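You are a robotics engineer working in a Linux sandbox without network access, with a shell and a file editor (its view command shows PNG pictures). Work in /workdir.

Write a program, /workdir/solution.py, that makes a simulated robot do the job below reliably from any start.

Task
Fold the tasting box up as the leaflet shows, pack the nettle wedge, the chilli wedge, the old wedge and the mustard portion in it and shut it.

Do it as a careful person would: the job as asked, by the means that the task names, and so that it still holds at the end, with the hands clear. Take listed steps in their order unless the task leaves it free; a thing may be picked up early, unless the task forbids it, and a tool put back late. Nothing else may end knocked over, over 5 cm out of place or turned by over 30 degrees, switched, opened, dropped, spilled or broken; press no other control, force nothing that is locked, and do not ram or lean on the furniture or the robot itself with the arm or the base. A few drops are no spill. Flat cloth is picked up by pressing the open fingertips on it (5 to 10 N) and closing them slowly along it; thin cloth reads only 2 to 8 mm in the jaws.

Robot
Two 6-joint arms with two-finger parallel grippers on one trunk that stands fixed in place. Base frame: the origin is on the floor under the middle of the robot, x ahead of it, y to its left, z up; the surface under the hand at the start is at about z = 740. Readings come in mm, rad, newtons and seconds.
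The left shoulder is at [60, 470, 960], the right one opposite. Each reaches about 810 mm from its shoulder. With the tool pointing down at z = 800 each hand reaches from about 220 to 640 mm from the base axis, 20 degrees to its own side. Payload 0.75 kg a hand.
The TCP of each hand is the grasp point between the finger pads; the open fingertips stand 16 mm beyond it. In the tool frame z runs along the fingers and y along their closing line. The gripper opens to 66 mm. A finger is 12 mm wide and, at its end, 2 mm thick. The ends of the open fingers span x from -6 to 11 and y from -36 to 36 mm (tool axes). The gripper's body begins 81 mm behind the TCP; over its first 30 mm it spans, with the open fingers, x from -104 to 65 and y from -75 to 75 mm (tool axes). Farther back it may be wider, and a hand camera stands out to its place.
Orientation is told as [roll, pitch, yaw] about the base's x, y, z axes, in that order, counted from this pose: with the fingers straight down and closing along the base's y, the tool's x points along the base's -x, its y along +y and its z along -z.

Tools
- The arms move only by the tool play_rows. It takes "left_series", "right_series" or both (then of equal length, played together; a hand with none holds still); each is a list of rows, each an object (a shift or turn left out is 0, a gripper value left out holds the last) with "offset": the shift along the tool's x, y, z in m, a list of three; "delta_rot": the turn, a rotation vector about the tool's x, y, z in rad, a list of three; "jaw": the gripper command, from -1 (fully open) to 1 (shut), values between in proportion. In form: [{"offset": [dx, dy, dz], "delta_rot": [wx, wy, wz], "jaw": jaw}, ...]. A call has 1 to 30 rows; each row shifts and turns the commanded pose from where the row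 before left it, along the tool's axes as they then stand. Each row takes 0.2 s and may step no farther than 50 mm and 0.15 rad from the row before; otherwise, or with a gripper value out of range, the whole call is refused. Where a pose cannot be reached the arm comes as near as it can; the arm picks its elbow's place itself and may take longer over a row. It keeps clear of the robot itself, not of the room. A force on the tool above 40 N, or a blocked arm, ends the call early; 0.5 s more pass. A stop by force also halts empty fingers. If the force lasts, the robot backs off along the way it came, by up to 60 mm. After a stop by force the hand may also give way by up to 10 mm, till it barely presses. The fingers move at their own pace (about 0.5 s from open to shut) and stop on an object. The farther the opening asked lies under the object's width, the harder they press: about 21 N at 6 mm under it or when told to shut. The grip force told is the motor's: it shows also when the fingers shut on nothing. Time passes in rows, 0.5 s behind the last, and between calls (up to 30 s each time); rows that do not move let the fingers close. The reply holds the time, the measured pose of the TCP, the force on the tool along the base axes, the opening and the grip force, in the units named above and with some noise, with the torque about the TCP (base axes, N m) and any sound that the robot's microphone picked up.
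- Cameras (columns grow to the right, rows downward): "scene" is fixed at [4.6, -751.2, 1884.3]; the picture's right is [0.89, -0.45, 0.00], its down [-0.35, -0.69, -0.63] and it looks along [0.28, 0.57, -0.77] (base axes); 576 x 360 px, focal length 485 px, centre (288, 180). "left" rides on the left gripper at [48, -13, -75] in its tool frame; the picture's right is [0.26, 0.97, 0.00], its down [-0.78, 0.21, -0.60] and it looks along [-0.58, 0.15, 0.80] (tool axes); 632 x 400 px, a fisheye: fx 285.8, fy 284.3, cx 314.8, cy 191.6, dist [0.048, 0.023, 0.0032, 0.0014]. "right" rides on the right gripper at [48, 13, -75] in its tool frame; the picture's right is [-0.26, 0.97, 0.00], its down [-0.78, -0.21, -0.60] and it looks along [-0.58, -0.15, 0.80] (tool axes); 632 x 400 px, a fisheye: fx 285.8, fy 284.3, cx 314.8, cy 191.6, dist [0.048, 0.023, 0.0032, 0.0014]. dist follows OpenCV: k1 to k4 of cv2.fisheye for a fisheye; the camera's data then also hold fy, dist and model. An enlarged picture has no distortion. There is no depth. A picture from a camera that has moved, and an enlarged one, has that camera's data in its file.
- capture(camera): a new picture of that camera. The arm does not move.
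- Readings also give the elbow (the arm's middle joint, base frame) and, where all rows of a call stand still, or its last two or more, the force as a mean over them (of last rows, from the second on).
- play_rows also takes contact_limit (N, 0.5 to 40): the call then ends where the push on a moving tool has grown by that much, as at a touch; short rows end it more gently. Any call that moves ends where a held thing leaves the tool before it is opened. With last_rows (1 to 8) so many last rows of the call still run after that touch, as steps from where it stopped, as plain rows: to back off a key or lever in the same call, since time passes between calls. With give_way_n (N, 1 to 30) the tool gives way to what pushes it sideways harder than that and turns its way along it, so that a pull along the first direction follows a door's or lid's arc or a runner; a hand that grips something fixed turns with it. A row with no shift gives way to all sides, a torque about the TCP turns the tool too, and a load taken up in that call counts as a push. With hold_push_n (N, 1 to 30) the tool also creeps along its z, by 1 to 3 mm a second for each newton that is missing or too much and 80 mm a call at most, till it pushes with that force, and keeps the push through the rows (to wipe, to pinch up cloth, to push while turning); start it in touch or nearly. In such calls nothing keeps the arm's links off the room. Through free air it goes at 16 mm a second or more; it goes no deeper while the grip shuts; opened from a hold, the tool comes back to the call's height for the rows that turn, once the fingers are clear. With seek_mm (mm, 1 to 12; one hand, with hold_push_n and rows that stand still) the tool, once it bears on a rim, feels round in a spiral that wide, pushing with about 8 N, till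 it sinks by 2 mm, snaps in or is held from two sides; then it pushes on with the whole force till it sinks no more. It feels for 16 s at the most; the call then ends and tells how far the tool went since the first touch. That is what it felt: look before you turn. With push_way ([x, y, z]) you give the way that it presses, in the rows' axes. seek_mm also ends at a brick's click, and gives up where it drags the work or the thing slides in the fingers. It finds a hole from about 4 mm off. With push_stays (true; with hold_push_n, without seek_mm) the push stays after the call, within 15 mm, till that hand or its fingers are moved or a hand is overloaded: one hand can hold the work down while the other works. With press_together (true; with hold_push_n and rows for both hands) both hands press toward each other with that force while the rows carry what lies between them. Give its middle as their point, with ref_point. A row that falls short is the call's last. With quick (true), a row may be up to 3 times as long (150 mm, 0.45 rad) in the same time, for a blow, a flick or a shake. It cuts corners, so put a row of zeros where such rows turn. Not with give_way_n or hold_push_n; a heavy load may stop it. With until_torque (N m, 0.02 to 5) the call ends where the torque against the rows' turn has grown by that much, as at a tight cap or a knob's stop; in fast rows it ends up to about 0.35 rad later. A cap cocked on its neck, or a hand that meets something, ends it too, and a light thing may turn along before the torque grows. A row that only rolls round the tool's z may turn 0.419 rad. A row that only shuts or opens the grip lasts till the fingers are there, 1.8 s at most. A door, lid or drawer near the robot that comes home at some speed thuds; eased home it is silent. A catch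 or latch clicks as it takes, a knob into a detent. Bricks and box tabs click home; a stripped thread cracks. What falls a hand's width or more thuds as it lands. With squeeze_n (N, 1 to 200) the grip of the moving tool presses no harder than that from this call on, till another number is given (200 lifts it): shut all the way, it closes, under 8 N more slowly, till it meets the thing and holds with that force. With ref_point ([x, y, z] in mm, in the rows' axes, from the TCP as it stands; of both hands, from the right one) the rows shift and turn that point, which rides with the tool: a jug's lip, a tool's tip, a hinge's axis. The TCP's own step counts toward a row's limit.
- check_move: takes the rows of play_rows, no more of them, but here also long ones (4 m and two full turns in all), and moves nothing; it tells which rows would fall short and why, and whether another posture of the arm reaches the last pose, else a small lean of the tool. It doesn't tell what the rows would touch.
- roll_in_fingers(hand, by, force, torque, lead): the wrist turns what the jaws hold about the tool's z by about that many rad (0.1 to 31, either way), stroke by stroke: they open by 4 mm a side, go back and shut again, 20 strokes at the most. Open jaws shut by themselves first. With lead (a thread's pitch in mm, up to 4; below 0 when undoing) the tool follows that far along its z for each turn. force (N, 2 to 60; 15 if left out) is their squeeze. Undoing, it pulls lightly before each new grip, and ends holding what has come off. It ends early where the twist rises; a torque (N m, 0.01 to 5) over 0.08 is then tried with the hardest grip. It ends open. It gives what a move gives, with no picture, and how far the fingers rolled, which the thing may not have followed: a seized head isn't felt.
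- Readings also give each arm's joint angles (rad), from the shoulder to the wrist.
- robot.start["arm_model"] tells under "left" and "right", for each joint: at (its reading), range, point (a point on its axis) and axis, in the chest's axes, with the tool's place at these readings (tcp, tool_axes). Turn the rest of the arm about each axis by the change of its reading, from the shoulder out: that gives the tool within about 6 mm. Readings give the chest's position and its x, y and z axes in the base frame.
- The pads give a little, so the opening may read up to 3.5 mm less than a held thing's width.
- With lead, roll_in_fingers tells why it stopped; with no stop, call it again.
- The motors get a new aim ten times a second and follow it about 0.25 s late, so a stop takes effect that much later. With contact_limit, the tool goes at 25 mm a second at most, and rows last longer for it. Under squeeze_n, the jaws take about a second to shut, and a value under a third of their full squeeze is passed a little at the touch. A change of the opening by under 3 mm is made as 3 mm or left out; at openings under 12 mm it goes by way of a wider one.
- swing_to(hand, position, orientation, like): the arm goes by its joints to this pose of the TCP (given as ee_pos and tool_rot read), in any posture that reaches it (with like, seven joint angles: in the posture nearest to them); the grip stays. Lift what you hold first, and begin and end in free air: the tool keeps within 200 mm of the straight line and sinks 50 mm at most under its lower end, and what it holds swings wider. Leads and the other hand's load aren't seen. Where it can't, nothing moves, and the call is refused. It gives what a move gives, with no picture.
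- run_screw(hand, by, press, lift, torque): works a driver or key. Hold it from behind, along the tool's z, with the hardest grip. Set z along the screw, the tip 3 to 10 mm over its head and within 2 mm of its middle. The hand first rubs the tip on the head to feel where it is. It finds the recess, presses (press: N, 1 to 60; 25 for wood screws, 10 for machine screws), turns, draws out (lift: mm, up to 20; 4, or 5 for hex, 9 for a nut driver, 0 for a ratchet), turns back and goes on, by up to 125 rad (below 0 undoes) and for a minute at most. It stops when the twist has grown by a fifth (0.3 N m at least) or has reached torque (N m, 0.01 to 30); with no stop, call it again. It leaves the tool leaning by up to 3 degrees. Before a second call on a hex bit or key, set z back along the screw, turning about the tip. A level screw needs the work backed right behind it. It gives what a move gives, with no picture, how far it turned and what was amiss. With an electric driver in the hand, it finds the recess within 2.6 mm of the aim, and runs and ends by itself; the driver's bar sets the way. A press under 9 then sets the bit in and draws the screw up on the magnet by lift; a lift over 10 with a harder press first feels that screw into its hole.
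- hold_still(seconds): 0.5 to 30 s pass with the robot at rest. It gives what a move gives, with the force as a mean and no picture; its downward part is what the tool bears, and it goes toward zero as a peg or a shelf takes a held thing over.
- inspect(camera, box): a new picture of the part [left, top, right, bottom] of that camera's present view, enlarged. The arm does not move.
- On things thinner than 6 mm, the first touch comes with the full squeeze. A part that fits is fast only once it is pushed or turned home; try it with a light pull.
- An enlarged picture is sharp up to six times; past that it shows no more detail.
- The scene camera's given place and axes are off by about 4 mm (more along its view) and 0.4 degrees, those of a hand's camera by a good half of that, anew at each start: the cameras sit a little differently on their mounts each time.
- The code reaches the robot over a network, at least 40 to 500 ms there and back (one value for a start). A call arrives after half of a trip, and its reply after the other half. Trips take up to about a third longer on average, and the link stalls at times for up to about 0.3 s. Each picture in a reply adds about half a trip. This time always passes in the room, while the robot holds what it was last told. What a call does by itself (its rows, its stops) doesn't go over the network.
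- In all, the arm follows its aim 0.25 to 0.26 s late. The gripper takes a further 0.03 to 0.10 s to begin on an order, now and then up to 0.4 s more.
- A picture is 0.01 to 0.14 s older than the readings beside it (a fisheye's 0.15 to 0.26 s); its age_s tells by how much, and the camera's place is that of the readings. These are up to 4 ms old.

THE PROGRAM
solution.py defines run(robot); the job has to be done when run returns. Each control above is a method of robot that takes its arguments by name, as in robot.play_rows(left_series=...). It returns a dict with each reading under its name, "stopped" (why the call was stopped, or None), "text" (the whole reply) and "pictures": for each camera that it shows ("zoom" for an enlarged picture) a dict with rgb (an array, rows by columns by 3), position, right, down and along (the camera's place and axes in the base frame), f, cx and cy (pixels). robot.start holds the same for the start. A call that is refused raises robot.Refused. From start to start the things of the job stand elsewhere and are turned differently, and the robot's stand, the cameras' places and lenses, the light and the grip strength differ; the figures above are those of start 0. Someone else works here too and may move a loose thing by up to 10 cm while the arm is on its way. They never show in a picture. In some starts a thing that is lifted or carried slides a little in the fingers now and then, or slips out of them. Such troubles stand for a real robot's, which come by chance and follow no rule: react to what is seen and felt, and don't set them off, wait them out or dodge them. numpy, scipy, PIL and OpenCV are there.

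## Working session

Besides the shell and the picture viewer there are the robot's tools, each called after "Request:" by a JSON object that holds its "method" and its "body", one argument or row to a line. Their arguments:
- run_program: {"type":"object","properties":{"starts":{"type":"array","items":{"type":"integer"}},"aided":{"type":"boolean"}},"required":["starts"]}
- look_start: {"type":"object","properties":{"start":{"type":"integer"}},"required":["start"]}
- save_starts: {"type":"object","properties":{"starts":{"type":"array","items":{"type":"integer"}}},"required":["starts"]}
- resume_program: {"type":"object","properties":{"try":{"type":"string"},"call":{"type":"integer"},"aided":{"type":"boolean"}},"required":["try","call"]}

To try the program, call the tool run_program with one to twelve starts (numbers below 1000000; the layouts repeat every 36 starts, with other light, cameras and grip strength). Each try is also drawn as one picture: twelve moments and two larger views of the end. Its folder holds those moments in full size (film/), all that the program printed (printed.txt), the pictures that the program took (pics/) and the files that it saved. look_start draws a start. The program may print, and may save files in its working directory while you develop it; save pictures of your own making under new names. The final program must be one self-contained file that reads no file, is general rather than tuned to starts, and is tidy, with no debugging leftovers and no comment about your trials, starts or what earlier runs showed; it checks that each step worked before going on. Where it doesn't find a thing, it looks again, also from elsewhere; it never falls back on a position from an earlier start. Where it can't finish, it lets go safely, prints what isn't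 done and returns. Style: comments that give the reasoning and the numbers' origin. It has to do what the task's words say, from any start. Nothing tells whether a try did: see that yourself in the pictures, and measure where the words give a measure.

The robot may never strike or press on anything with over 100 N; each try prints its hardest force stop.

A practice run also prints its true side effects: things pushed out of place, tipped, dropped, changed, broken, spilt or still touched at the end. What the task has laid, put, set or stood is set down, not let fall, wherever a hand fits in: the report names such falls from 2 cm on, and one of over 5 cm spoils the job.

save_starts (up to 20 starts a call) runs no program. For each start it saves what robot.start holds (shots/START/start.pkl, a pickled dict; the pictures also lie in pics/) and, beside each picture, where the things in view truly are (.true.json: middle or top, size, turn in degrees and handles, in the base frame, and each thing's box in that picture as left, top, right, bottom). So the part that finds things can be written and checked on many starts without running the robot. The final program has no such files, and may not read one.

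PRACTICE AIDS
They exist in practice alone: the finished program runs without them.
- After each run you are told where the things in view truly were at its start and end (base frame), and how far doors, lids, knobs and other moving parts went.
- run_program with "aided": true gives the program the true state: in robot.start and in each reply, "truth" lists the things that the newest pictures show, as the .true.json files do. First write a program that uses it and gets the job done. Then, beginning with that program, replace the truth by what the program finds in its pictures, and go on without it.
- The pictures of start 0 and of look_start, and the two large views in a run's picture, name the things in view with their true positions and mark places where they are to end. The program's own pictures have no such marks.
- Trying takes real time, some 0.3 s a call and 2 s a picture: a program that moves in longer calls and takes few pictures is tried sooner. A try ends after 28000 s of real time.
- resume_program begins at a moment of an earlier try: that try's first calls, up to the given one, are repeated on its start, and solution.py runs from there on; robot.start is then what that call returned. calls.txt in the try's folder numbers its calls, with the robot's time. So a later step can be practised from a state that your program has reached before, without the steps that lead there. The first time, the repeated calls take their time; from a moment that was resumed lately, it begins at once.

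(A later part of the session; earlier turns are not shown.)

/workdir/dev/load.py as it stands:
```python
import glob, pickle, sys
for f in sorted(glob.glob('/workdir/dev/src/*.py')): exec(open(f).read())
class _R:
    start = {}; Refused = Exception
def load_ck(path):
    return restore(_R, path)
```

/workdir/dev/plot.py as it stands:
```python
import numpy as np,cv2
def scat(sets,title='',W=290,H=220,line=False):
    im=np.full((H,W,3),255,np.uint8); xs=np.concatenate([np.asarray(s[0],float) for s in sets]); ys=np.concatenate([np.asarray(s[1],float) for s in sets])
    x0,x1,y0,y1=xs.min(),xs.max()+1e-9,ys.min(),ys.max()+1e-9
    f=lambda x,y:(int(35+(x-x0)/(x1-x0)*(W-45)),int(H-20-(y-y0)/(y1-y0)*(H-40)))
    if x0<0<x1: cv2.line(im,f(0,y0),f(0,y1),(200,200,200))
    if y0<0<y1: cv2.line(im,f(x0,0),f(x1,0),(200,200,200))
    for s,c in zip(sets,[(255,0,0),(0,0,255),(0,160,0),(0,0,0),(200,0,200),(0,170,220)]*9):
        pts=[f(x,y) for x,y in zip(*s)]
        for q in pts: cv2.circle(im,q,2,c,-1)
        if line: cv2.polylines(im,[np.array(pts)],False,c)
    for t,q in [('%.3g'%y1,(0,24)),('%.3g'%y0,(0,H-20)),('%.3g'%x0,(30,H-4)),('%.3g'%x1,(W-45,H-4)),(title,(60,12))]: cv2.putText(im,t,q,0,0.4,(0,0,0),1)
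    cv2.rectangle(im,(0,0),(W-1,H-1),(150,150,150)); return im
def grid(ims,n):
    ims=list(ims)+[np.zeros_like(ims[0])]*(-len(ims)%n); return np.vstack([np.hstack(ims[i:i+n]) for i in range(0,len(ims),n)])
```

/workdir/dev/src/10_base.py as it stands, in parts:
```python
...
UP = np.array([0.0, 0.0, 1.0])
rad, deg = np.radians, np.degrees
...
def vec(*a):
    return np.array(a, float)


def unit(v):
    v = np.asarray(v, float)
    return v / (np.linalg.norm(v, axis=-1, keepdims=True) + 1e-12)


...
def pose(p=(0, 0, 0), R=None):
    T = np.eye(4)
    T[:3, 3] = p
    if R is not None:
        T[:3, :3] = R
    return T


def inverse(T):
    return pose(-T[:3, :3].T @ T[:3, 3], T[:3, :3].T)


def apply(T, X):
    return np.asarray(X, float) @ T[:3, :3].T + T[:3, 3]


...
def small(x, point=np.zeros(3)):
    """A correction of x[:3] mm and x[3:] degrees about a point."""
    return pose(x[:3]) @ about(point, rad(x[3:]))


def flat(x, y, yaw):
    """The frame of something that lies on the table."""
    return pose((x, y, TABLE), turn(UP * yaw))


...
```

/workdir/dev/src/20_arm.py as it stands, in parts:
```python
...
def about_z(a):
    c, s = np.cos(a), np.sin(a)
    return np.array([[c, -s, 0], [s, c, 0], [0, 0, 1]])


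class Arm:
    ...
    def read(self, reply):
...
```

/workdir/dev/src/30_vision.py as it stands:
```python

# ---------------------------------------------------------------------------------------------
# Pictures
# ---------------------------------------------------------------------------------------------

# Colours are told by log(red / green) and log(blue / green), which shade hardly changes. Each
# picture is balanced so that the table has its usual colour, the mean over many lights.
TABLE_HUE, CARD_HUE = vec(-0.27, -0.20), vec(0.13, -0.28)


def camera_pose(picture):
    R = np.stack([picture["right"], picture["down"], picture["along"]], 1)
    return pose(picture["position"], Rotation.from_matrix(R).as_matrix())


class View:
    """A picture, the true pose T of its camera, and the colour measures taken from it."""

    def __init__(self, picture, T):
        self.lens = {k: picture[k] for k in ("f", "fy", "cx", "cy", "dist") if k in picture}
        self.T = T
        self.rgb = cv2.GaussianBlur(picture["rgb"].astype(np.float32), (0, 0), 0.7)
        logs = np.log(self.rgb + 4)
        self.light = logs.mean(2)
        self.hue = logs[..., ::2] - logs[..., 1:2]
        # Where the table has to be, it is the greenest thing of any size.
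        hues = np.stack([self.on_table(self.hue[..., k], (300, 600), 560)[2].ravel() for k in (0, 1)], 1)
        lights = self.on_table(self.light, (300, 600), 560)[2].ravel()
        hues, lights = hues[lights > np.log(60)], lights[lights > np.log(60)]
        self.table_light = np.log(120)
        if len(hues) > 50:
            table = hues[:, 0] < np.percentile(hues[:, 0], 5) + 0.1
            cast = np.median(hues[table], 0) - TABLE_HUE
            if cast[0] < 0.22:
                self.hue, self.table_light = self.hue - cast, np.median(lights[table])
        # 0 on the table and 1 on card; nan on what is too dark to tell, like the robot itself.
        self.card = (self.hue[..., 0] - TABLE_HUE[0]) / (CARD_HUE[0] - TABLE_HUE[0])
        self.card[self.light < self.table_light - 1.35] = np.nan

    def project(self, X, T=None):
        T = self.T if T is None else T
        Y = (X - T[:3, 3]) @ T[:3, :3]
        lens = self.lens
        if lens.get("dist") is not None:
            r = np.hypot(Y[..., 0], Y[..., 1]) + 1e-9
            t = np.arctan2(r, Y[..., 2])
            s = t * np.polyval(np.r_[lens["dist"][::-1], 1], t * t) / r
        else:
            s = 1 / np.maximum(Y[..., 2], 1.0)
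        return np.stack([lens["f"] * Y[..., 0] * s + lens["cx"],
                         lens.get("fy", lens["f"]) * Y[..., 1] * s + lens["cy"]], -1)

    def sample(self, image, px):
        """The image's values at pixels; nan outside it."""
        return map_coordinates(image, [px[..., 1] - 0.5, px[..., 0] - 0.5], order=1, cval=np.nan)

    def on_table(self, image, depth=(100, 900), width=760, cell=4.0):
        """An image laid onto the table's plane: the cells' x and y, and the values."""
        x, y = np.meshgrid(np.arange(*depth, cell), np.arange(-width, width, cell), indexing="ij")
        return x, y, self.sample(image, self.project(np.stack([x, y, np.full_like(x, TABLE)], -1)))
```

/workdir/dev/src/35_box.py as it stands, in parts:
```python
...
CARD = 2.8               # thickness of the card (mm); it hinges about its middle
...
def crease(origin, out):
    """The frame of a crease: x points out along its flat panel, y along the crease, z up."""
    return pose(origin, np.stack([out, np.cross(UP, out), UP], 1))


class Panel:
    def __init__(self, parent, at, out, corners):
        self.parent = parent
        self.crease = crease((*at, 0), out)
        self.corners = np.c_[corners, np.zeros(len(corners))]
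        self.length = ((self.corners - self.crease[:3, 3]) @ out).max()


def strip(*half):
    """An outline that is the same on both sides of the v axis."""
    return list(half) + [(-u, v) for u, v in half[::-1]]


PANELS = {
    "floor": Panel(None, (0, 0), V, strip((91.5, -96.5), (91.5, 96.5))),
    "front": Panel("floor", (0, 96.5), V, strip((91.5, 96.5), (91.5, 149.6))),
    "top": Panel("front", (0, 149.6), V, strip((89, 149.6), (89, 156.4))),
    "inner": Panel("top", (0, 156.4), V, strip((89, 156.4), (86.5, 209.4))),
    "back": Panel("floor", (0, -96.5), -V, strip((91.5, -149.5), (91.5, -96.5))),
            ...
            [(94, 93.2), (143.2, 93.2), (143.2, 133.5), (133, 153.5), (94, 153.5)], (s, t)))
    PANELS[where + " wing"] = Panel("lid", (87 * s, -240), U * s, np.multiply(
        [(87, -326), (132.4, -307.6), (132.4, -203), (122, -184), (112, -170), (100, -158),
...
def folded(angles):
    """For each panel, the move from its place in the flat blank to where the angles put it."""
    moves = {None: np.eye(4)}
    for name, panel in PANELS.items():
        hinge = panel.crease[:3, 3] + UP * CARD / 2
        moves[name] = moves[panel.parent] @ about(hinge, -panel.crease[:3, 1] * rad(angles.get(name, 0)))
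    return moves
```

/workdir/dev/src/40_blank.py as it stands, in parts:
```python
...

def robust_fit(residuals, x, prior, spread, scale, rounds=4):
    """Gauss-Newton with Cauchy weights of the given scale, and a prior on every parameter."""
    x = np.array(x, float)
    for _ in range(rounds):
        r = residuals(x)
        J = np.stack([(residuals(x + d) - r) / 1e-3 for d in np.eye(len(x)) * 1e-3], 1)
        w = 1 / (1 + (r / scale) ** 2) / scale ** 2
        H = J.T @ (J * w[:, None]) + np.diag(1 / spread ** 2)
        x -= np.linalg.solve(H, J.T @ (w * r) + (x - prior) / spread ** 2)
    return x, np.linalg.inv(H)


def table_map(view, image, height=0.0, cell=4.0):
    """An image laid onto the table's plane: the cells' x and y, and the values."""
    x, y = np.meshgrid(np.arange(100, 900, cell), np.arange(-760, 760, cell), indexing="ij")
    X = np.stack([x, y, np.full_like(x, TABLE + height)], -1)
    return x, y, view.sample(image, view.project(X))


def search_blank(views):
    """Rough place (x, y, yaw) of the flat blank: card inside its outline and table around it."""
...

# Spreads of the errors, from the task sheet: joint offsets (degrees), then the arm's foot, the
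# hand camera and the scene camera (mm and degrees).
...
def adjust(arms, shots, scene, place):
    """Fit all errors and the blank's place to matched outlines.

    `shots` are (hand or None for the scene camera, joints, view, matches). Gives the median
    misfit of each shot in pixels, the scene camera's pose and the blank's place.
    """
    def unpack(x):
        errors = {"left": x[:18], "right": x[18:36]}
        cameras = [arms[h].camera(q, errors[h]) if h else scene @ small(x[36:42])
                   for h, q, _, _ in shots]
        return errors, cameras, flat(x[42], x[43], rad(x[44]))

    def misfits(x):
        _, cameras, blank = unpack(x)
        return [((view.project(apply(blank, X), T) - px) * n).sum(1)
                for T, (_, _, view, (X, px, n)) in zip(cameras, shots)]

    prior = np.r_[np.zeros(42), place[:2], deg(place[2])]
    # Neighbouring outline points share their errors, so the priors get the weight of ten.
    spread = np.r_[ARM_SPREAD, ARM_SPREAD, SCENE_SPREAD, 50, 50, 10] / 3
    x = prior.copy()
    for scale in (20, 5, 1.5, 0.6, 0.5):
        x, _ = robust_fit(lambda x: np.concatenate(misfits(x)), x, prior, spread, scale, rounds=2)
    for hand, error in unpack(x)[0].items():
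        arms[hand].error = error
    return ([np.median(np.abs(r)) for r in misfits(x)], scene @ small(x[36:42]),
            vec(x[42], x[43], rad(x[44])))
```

View /workdir/dev/v.png

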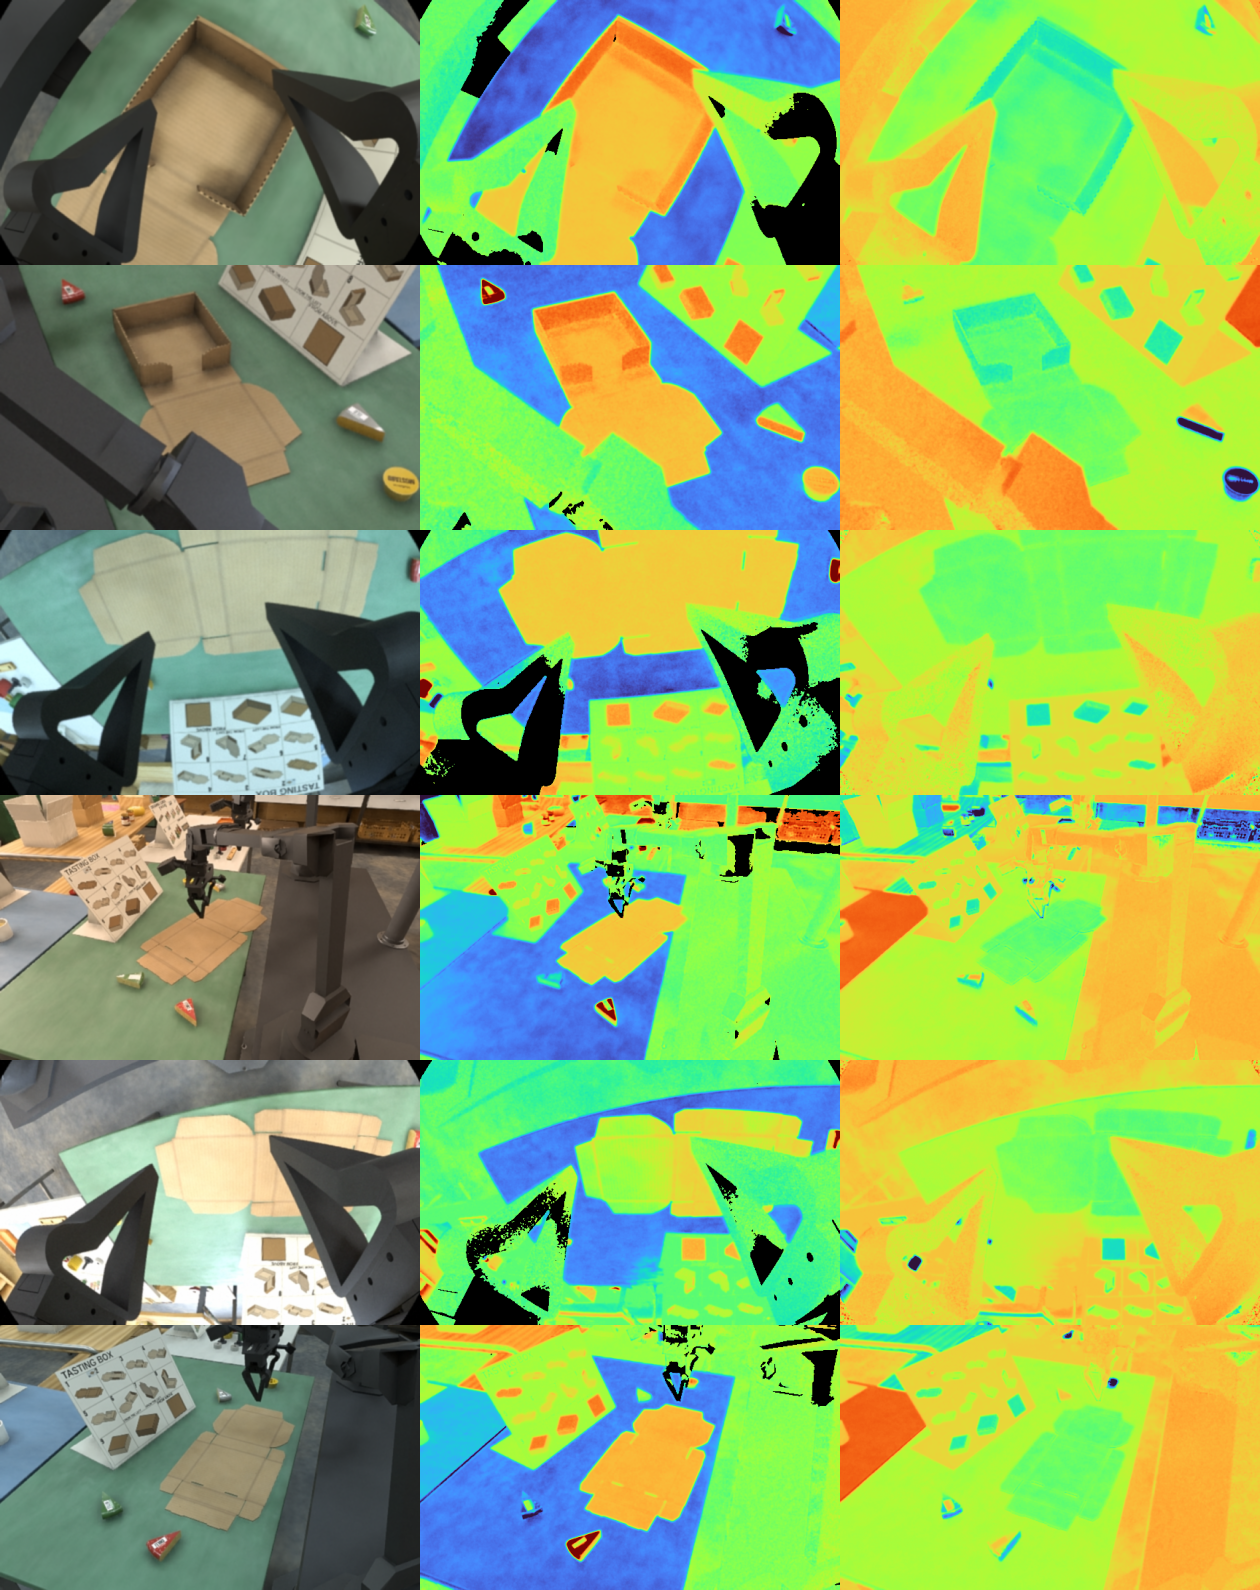

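```bash
cd /workdir; python3 - <<'E'
import re
p='/workdir/dev/src/30_vision.py'; s=open(p).read()
old=s[s.index("        # 0 on the table and 1 on card; nan"):s.index("    def project")]
s=s.replace(old,'''        # Red against blue, scaled to 0 on the table and 1 on card; the grey robot reads 0.15.
        self.card = (self.hue - TABLE_HUE) @ (1, -1) / ((CARD_HUE - TABLE_HUE) @ (1, -1))
        # Green against red: 1 on the table, 0 on card and 0.3 on grey.
        self.green = (CARD_HUE[0] - self.hue[..., 0]) / (CARD_HUE[0] - TABLE_HUE[0])

''')
open(p,'w').write(s)
p='/workdir/dev/src/35_box.py'; s=open(p).read()
s=s.replace('''        self.length = ((self.corners - self.crease[:3, 3]) @ out).max()
''','''        self.length = ((self.corners - self.crease[:3, 3]) @ out).max()
        edges = np.roll(self.corners, -1, 0) - self.corners
        self.outward = unit(np.cross(edges, UP))
        self.outward *= np.sign(self.outward[0] @ (self.corners[0] - self.corners.mean(0)))
        self.bounds = (self.outward * self.corners).sum(1)
        # Points every 5 mm along the edges, in the middle of the card, and the ways out from them.
        rim = [(corner + unit(edge) * s + UP * CARD / 2, out)
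               for corner, edge, out in zip(self.corners, edges, self.outward)
               for s in np.arange(4, np.linalg.norm(edge) - 3.9, 5)]
        self.rim, self.rim_out = np.reshape(rim, (-1, 2, 3)).transpose(1, 0, 2)
''')
s=s.replace('''    PANELS[where + " wing"]''','''    PANELS[where + " tab"] = Panel("inner", (50 * s, 209.4), V, np.multiply(
        [(34, 209.4), (67, 209.4), (66, 212.4), (35, 212.4)], (s, 1)))
    PANELS[where + " wing"]''')
s+='''

class Shape:
    """The box as it stands: its place (x, y, yaw) and the angles of its creases in degrees."""

    def __init__(self, place, angles=()):
        self.place, self.angles = np.array(place, float), dict(angles)
        self.frame = flat(*place)

    def moves(self):
        return {name: self.frame @ move for name, move in folded(self.angles).items() if name}

    def values(self, free):
        return np.r_[self.place[:2], deg(self.place[2]), [self.angles.get(name, 0) for name in free]]

    def with_values(self, free, x):
        return Shape((x[0], x[1], rad(x[2])), {**self.angles, **dict(zip(free, x[3:]))})

    def corners(self):
        return np.vstack([apply(move, PANELS[name].corners) for name, move in self.moves().items()])
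'''
open(p,'w').write(s)
p='/workdir/dev/src/40_blank.py'; s=open(p).read()
head='''

# ---------------------------------------------------------------------------------------------
# Fitting the box to pictures, and calibrating the arms and cameras on the flat blank
# ---------------------------------------------------------------------------------------------

def first_hit(moves, eye, points):
    """How far the rays from the eye through the points go before they meet card; else inf."""
    rays = unit(points - eye)
    nearest = np.full(len(rays), np.inf)
    for name, move in moves.items():
        panel, start, way = PANELS[name], apply(inverse(move), eye), rays @ move[:3, :3]
        reach = (CARD / 2 - start[2]) / (way[:, 2] + 1e-9)
        inside = ((start + way * reach[:, None]) @ panel.outward.T < panel.bounds + 0.1).all(1)
        nearest = np.where(inside & (reach > 0), np.minimum(nearest, reach), nearest)
    return nearest


class Contours:
    """The points of the panels' edges that a view should show, and the borders found near them."""

    def __init__(self, view, shape, names=PANELS):
        self.view, moves, eye = view, shape.moves(), view.T[:3, 3]
        parts = []
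        for name in names:
            panel, R = PANELS[name], moves[name][:3, :3]
            middle, out = apply(moves[name], panel.rim), panel.rim_out @ R.T
            along = np.cross(R[:, 2], out)
            across = unit(np.cross(middle - eye, along))
            across *= np.sign((across * out).sum(1))[:, None]
            # Of the card's two faces, the one that lies farther out in the picture makes the contour.
            local = panel.rim + np.sign(across @ R[:, 2])[:, None] * UP * CARD / 2
            parts.append((np.full(len(local), name), local, apply(moves[name], local), along, across))
        owner, local, X, along, across = (np.concatenate(part) for part in zip(*parts))
        depth = np.linalg.norm(X - eye, axis=1)
        behind = first_hit(moves, eye, X + 5 * across) - depth
        shows = (first_hit(moves, eye, X - 2.5 * across) > depth - 10) & (behind > 18)
        self.owner, self.local, self.on_card = owner[shows], local[shows], np.isfinite(behind[shows])
        X, along, across = X[shows], along[shows], across[shows]
        self.px = view.project(X)
        self.tangent = view.project(X + along) - self.px
        self.normal = unit(self.tangent[:, ::-1] * (-1, 1))
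        self.normal *= np.sign((self.normal * (view.project(X + across) - self.px)).sum(1))[:, None]

    def borders(self, steps):
        """How sharp a border there is at each step (half pixels) outward from each point.

        Against the table the card shows by its colour; against other card an upright panel
        shows by its shade. Means along the edge smooth out the flutes, 8 mm apart.
        """
        view = self.view
        px = (self.px[:, None, None] + self.normal[:, None, None] * steps[:, None, None]
              + self.tangent[:, None, None] * vec(-2.7, 0, 2.7)[:, None])
        card, green, light = (np.nan_to_num(view.sample(image, px).mean(2))
                              for image in (view.card, view.green, view.light))
        inner, outer = np.s_[:, :-12], np.s_[:, 12:]
        against_table = (card[:, 4:-8] - card[:, 8:-4]) * (green[outer] > 0.65)
        against_card = (light[:, 8:-4] - light[:, 4:-8]) * 2 * (card[outer] > 0.65) * (
            light[outer] - light[inner] > 0.1)
        return np.where(self.on_card[:, None], against_card, against_table) * (card[inner] > 0.65)

    def contrast(self):
        """The number of points that lie on a border, less half of those that plainly do not."""
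        sharp = self.borders(np.arange(-4.5, 4.6, 0.5)).max(1, initial=0)
        visible = np.maximum(self.view.sample(self.view.card, self.px),
                             self.view.sample(self.view.green, self.px)) > 0.65
        return np.clip(sharp / 0.3, 0, 1).sum() - 0.5 * (visible & (sharp < 0.1)).sum()

    def match(self, reach):
        """Move the pixels onto the borders within so many pixels; drop the points without one."""
        steps = np.arange(-reach - 3, reach + 3.01, 0.5)
        sharp = self.borders(steps)
        rows, best = np.arange(len(sharp)), sharp.argmax(1)
        found = (sharp[rows, best] > 0.15) & (best > 0) & (best < sharp.shape[1] - 1)
        best = np.clip(best, 1, sharp.shape[1] - 2)
        a, b, c = (sharp[rows, best + k] for k in (-1, 0, 1))
        shift = steps[best + 6] + 0.5 * np.clip(0.5 * (a - c) / (a - 2 * b + c - 1e-9), -1, 1)
        self.px = self.px + self.normal * shift[:, None]
        for key in ("owner", "local", "on_card", "px", "normal"):
            setattr(self, key, getattr(self, key)[found])
        self.names, self.index = np.unique(self.owner, return_inverse=True)
        return self

    def misfit(self, moves, T=None):
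        """How far (pixels) the model's points lie from the borders found."""
        M = np.reshape([moves[name] for name in self.names], (-1, 4, 4))[self.index]
        X = np.einsum("nij,nj->ni", M[:, :3, :3], self.local) + M[:, :3, 3]
        # A border of shade may lie on either side of the cut edge, so it counts for less.
        return ((self.view.project(X, T) - self.px) * self.normal).sum(1) / (1 + 1.5 * self.on_card)


'''
s=head+s[s.index("def robust_fit"):]
s=s.replace(s[s.index("def table_map"):s.index("# Spreads of the errors")],'''def search_blank(view):
    """Rough place (x, y, yaw) of the flat blank: card inside its outline and table around it."""
    x, y, card = view.on_table(view.card)
    evidence = ((card > 0.65) * 1.0 - (view.on_table(view.green)[2] > 0.65)).astype(np.float32)
    best = (-np.inf, None)
    for yaw in rad(np.arange(-60, 61, 2)):
        mask = np.zeros((221, 221), np.uint8)
        for panel in PANELS.values():
            corners = (panel.corners @ about_z(yaw).T / 4 + 110)[:, 1::-1]
            cv2.fillPoly(mask, [np.round(corners).astype(np.int32)], 1)
        kernel = (2.0 * mask - cv2.dilate(mask, np.ones((13, 13), np.uint8))).astype(np.float32)
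        score = cv2.filter2D(evidence, -1, kernel, borderType=cv2.BORDER_CONSTANT) / mask.sum()
        at = np.unravel_index(score.argmax(), score.shape)
        if score[at] > best[0]:
            best = (score[at], vec(x[at], y[at], yaw))
    return best


def with_children(name):
    return [name] + [child for other, panel in PANELS.items() if panel.parent == name
                     for child in with_children(other)]


def refine(views, shape, spreads, reaches, names=PANELS):
    """Fit the place and the angles in `spreads`, which tells how far off each may be."""
    free = list(spreads)
    x = prior = shape.values(free)
    for reach in reaches:
        seen = [Contours(view, shape.with_values(free, x), names).match(reach) for view in views]

        def residuals(x):
            moves = shape.with_values(free, x).moves()
            return np.concatenate([contours.misfit(moves) for contours in seen])

        x, cover = robust_fit(residuals, x, prior, vec(20, 20, 5, *spreads.values()),
                              max(0.5, reach / 6), rounds=3)
    shape = shape.with_values(free, x)
    shape.doubt = dict(zip(["x", "y", "yaw"] + free, np.sqrt(np.diag(cover))))
    shape.support = int((np.abs(residuals(x)) < 1).sum())
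    return shape


def fit_shape(views, shape, ranges):
    """Fit the box to views. `ranges` gives the lowest and highest angle of the creases just worked."""
    unknown = {child for name in ranges for child in with_children(name)}
    spreads = {name: 2.0 for name in shape.angles if name not in unknown}
    shape = refine(views, shape, spreads, (24, 12, 6, 3), [name for name in PANELS if name not in unknown])
    # A second round, because an ear is only found once its side is, and helps to find the side.
    for _ in range(2):
        for name, (low, high) in ranges.items():
            def contrast(angle):
                trial = Shape(shape.place, {**shape.angles, name: angle})
                return sum(Contours(view, trial, with_children(name)).contrast() for view in views)

            shape.angles[name] = max(np.arange(low, high + 1, 3.0), key=contrast)
    return refine(views, shape, {name: 4.0 for name in shape.angles}, (5, 3, 3))


def lock_on(view, blank):
    """Match the flat blank in a view whose camera may be 20 mm and 6 degrees off its given pose."""
    given, centre = view.T, apply(view.T, (0, 0, 90))     # the errors turn about the fingertips
    x, moves = np.zeros(6), blank.moves()
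    for reach in (45, 30, 16, 8, 4, 3):
        view.T = small(x, centre) @ given
        contours = Contours(view, blank).match(reach)
        view.T = given
        if len(contours.px) < 30:
            return None

        def residuals(x):
            return contours.misfit(moves, small(x, centre) @ given)

        x, _ = robust_fit(residuals, x, np.zeros(6), vec(4, 4, 4, 1.5, 1.5, 1.5), max(0.5, reach / 6))
    return contours if np.median(np.abs(residuals(x))) < 0.5 else None


''')
s=s.replace('''    `shots` are (hand or None for the scene camera, joints, view, matches). Gives the median''','''    `shots` are (hand or None for the scene camera, joints, matched contours). Gives the median''')
s=s.replace('''                   for h, q, _, _ in shots]
        return errors, cameras, flat(x[42], x[43], rad(x[44]))''','''                   for h, q, _ in shots]
        return errors, cameras, dict.fromkeys(PANELS, flat(x[42], x[43], rad(x[44])))''')
s=s.replace('''        _, cameras, blank = unpack(x)
        return [((view.project(apply(blank, X), T) - px) * n).sum(1)
                for T, (_, _, view, (X, px, n)) in zip(cameras, shots)]''','''        _, cameras, moves = unpack(x)
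        return [contours.misfit(moves, T) for T, (_, _, contours) in zip(cameras, shots)]''')
open(p,'w').write(s)
E
cat > dev/fit1.py <<'E'
exec(open('/workdir/dev/load.py').read())
exec(open('/workdir/dev/plot.py').read())
import time
def draw(v, shape, k=2):
    im = cv2.resize(v.rgb[..., ::-1].astype('u1'), None, fx=k, fy=k); c = Contours(v, shape)
    for p in c.px: cv2.circle(im, tuple(int(x) for x in p * k), 1, (255, 255, 0), -1)
    c.match(3)
    for p, o in zip(c.px, c.on_card): cv2.circle(im, tuple(int(x) for x in p * k), 2, (255, 0, 255) if o else (0, 0, 255), -1)
    return cv2.resize(im, (948, 600), interpolation=cv2.INTER_AREA)
if __name__ == '__main__':
    D = pickle.load(open('/workdir/runs/060_start33/views_front.pkl','rb'))
    vs=[View(dict(l, rgb=im), T) for l,T,im in D['views']]
    ang={'near side':90,'far side':90,'near front ear':90,'far front ear':90,'front':89,'top':82,'inner':98,'near back ear':70,'far back ear':70}
    for sel in ([0],[1],[2],[3],[4],[5],[0,4],[0,1,2,3,4,5]):
        t=time.time(); s=fit_shape([vs[i] for i in sel], Shape((418,58,rad(1)),ang), {'near back ear':(0,120),'far back ear':(0,120),'near side':(60,110),'far side':(60,110)})
        print(sel, s.values([]), {k[0]+''.join(w[0].upper() for w in k.split()[1:]):f'{a:.1f}~{s.doubt[k]:.1f}' for k,a in s.angles.items()}, s.support, round(time.time()-t,1))
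    cv2.imwrite('/workdir/dev/v.png',grid([draw(vs[i],s) for i in (0,1,3,5)],2))
E
python3 dev/fit1.py
```

```text
[0] [423.5  52.5  -1.7] {'nS': '90.4~0.3', 'fS': '91.6~0.3', 'nFE': '90.0~4.0', 'fFE': '90.0~4.0', 'f': '88.1~0.3', 't': '81.2~3.6', 'i': '98.0~4.0', 'nBE': '82.7~1.1', 'fBE': '90.5~0.6'} 134 0.4
[1] [422.9  53.   -1.5] {'nS': '90.0~0.2', 'fS': '91.3~0.2', 'nFE': '84.2~2.9', 'fFE': '80.2~2.1', 'f': '88.2~0.3', 't': '60.2~1.3', 'i': '110.5~3.5', 'nBE': '72.3~1.3', 'fBE': '87.2~0.6'} 246 0.4
[2] [422.4  51.8  -1.5] {'nS': '91.8~0.3', 'fS': '90.7~0.3', 'nFE': '90.0~4.0', 'fFE': '90.0~4.0', 'f': '86.9~0.4', 't': '74.9~3.5', 'i': '99.9~4.0', 'nBE': '79.5~1.6', 'fBE': '83.8~0.8'} 210 0.5
[3] [423.4  51.5  -1.7] {'nS': '85.4~0.3', 'fS': '91.9~0.2', 'nFE': '82.9~1.3', 'fFE': '83.6~3.2', 'f': '87.7~0.3', 't': '63.7~1.7', 'i': '105.8~3.6', 'nBE': '73.6~1.7', 'fBE': '84.5~1.3'} 360 0.5
[4] [422.7  52.1  -1.5] {'nS': '91.0~0.3', 'fS': '89.1~0.4', 'nFE': '90.0~4.0', 'fFE': '90.0~4.0', 'f': '87.9~0.3', 't': '70.5~3.5', 'i': '98.0~4.0', 'nBE': '85.2~1.0', 'fBE': '91.3~1.0'} 168 0.4
[5] [423.   52.7  -1.7] {'nS': '91.0~0.3', 'fS': '90.8~0.3', 'nFE': '90.0~4.0', 'fFE': '90.0~4.0', 'f': '80.1~0.2', 't': '89.5~2.7', 'i': '98.0~2.7', 'nBE': '85.3~1.5', 'fBE': '91.5~1.2'} 333 0.5
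[0, 4] [423.5  52.2  -1.7] {'nS': '90.2~0.2', 'fS': '90.8~0.2', 'nFE': '90.0~4.0', 'fFE': '90.0~4.0', 'f': '88.0~0.2', 't': '70.8~3.2', 'i': '98.0~4.0', 'nBE': '84.3~0.7', 'fBE': '91.1~0.5'} 290 0.9
[0, 1, 2, 3, 4, 5] [423.2  52.3  -1.6] {'nS': '90.1~0.1', 'fS': '91.4~0.1', 'nFE': '78.7~0.5', 'fFE': '78.2~0.5', 'f': '88.2~0.1', 't': '53.5~1.2', 'i': '106.7~3.7', 'nBE': '83.7~0.5', 'fBE': '90.4~0.4'} 1269 2.5
```

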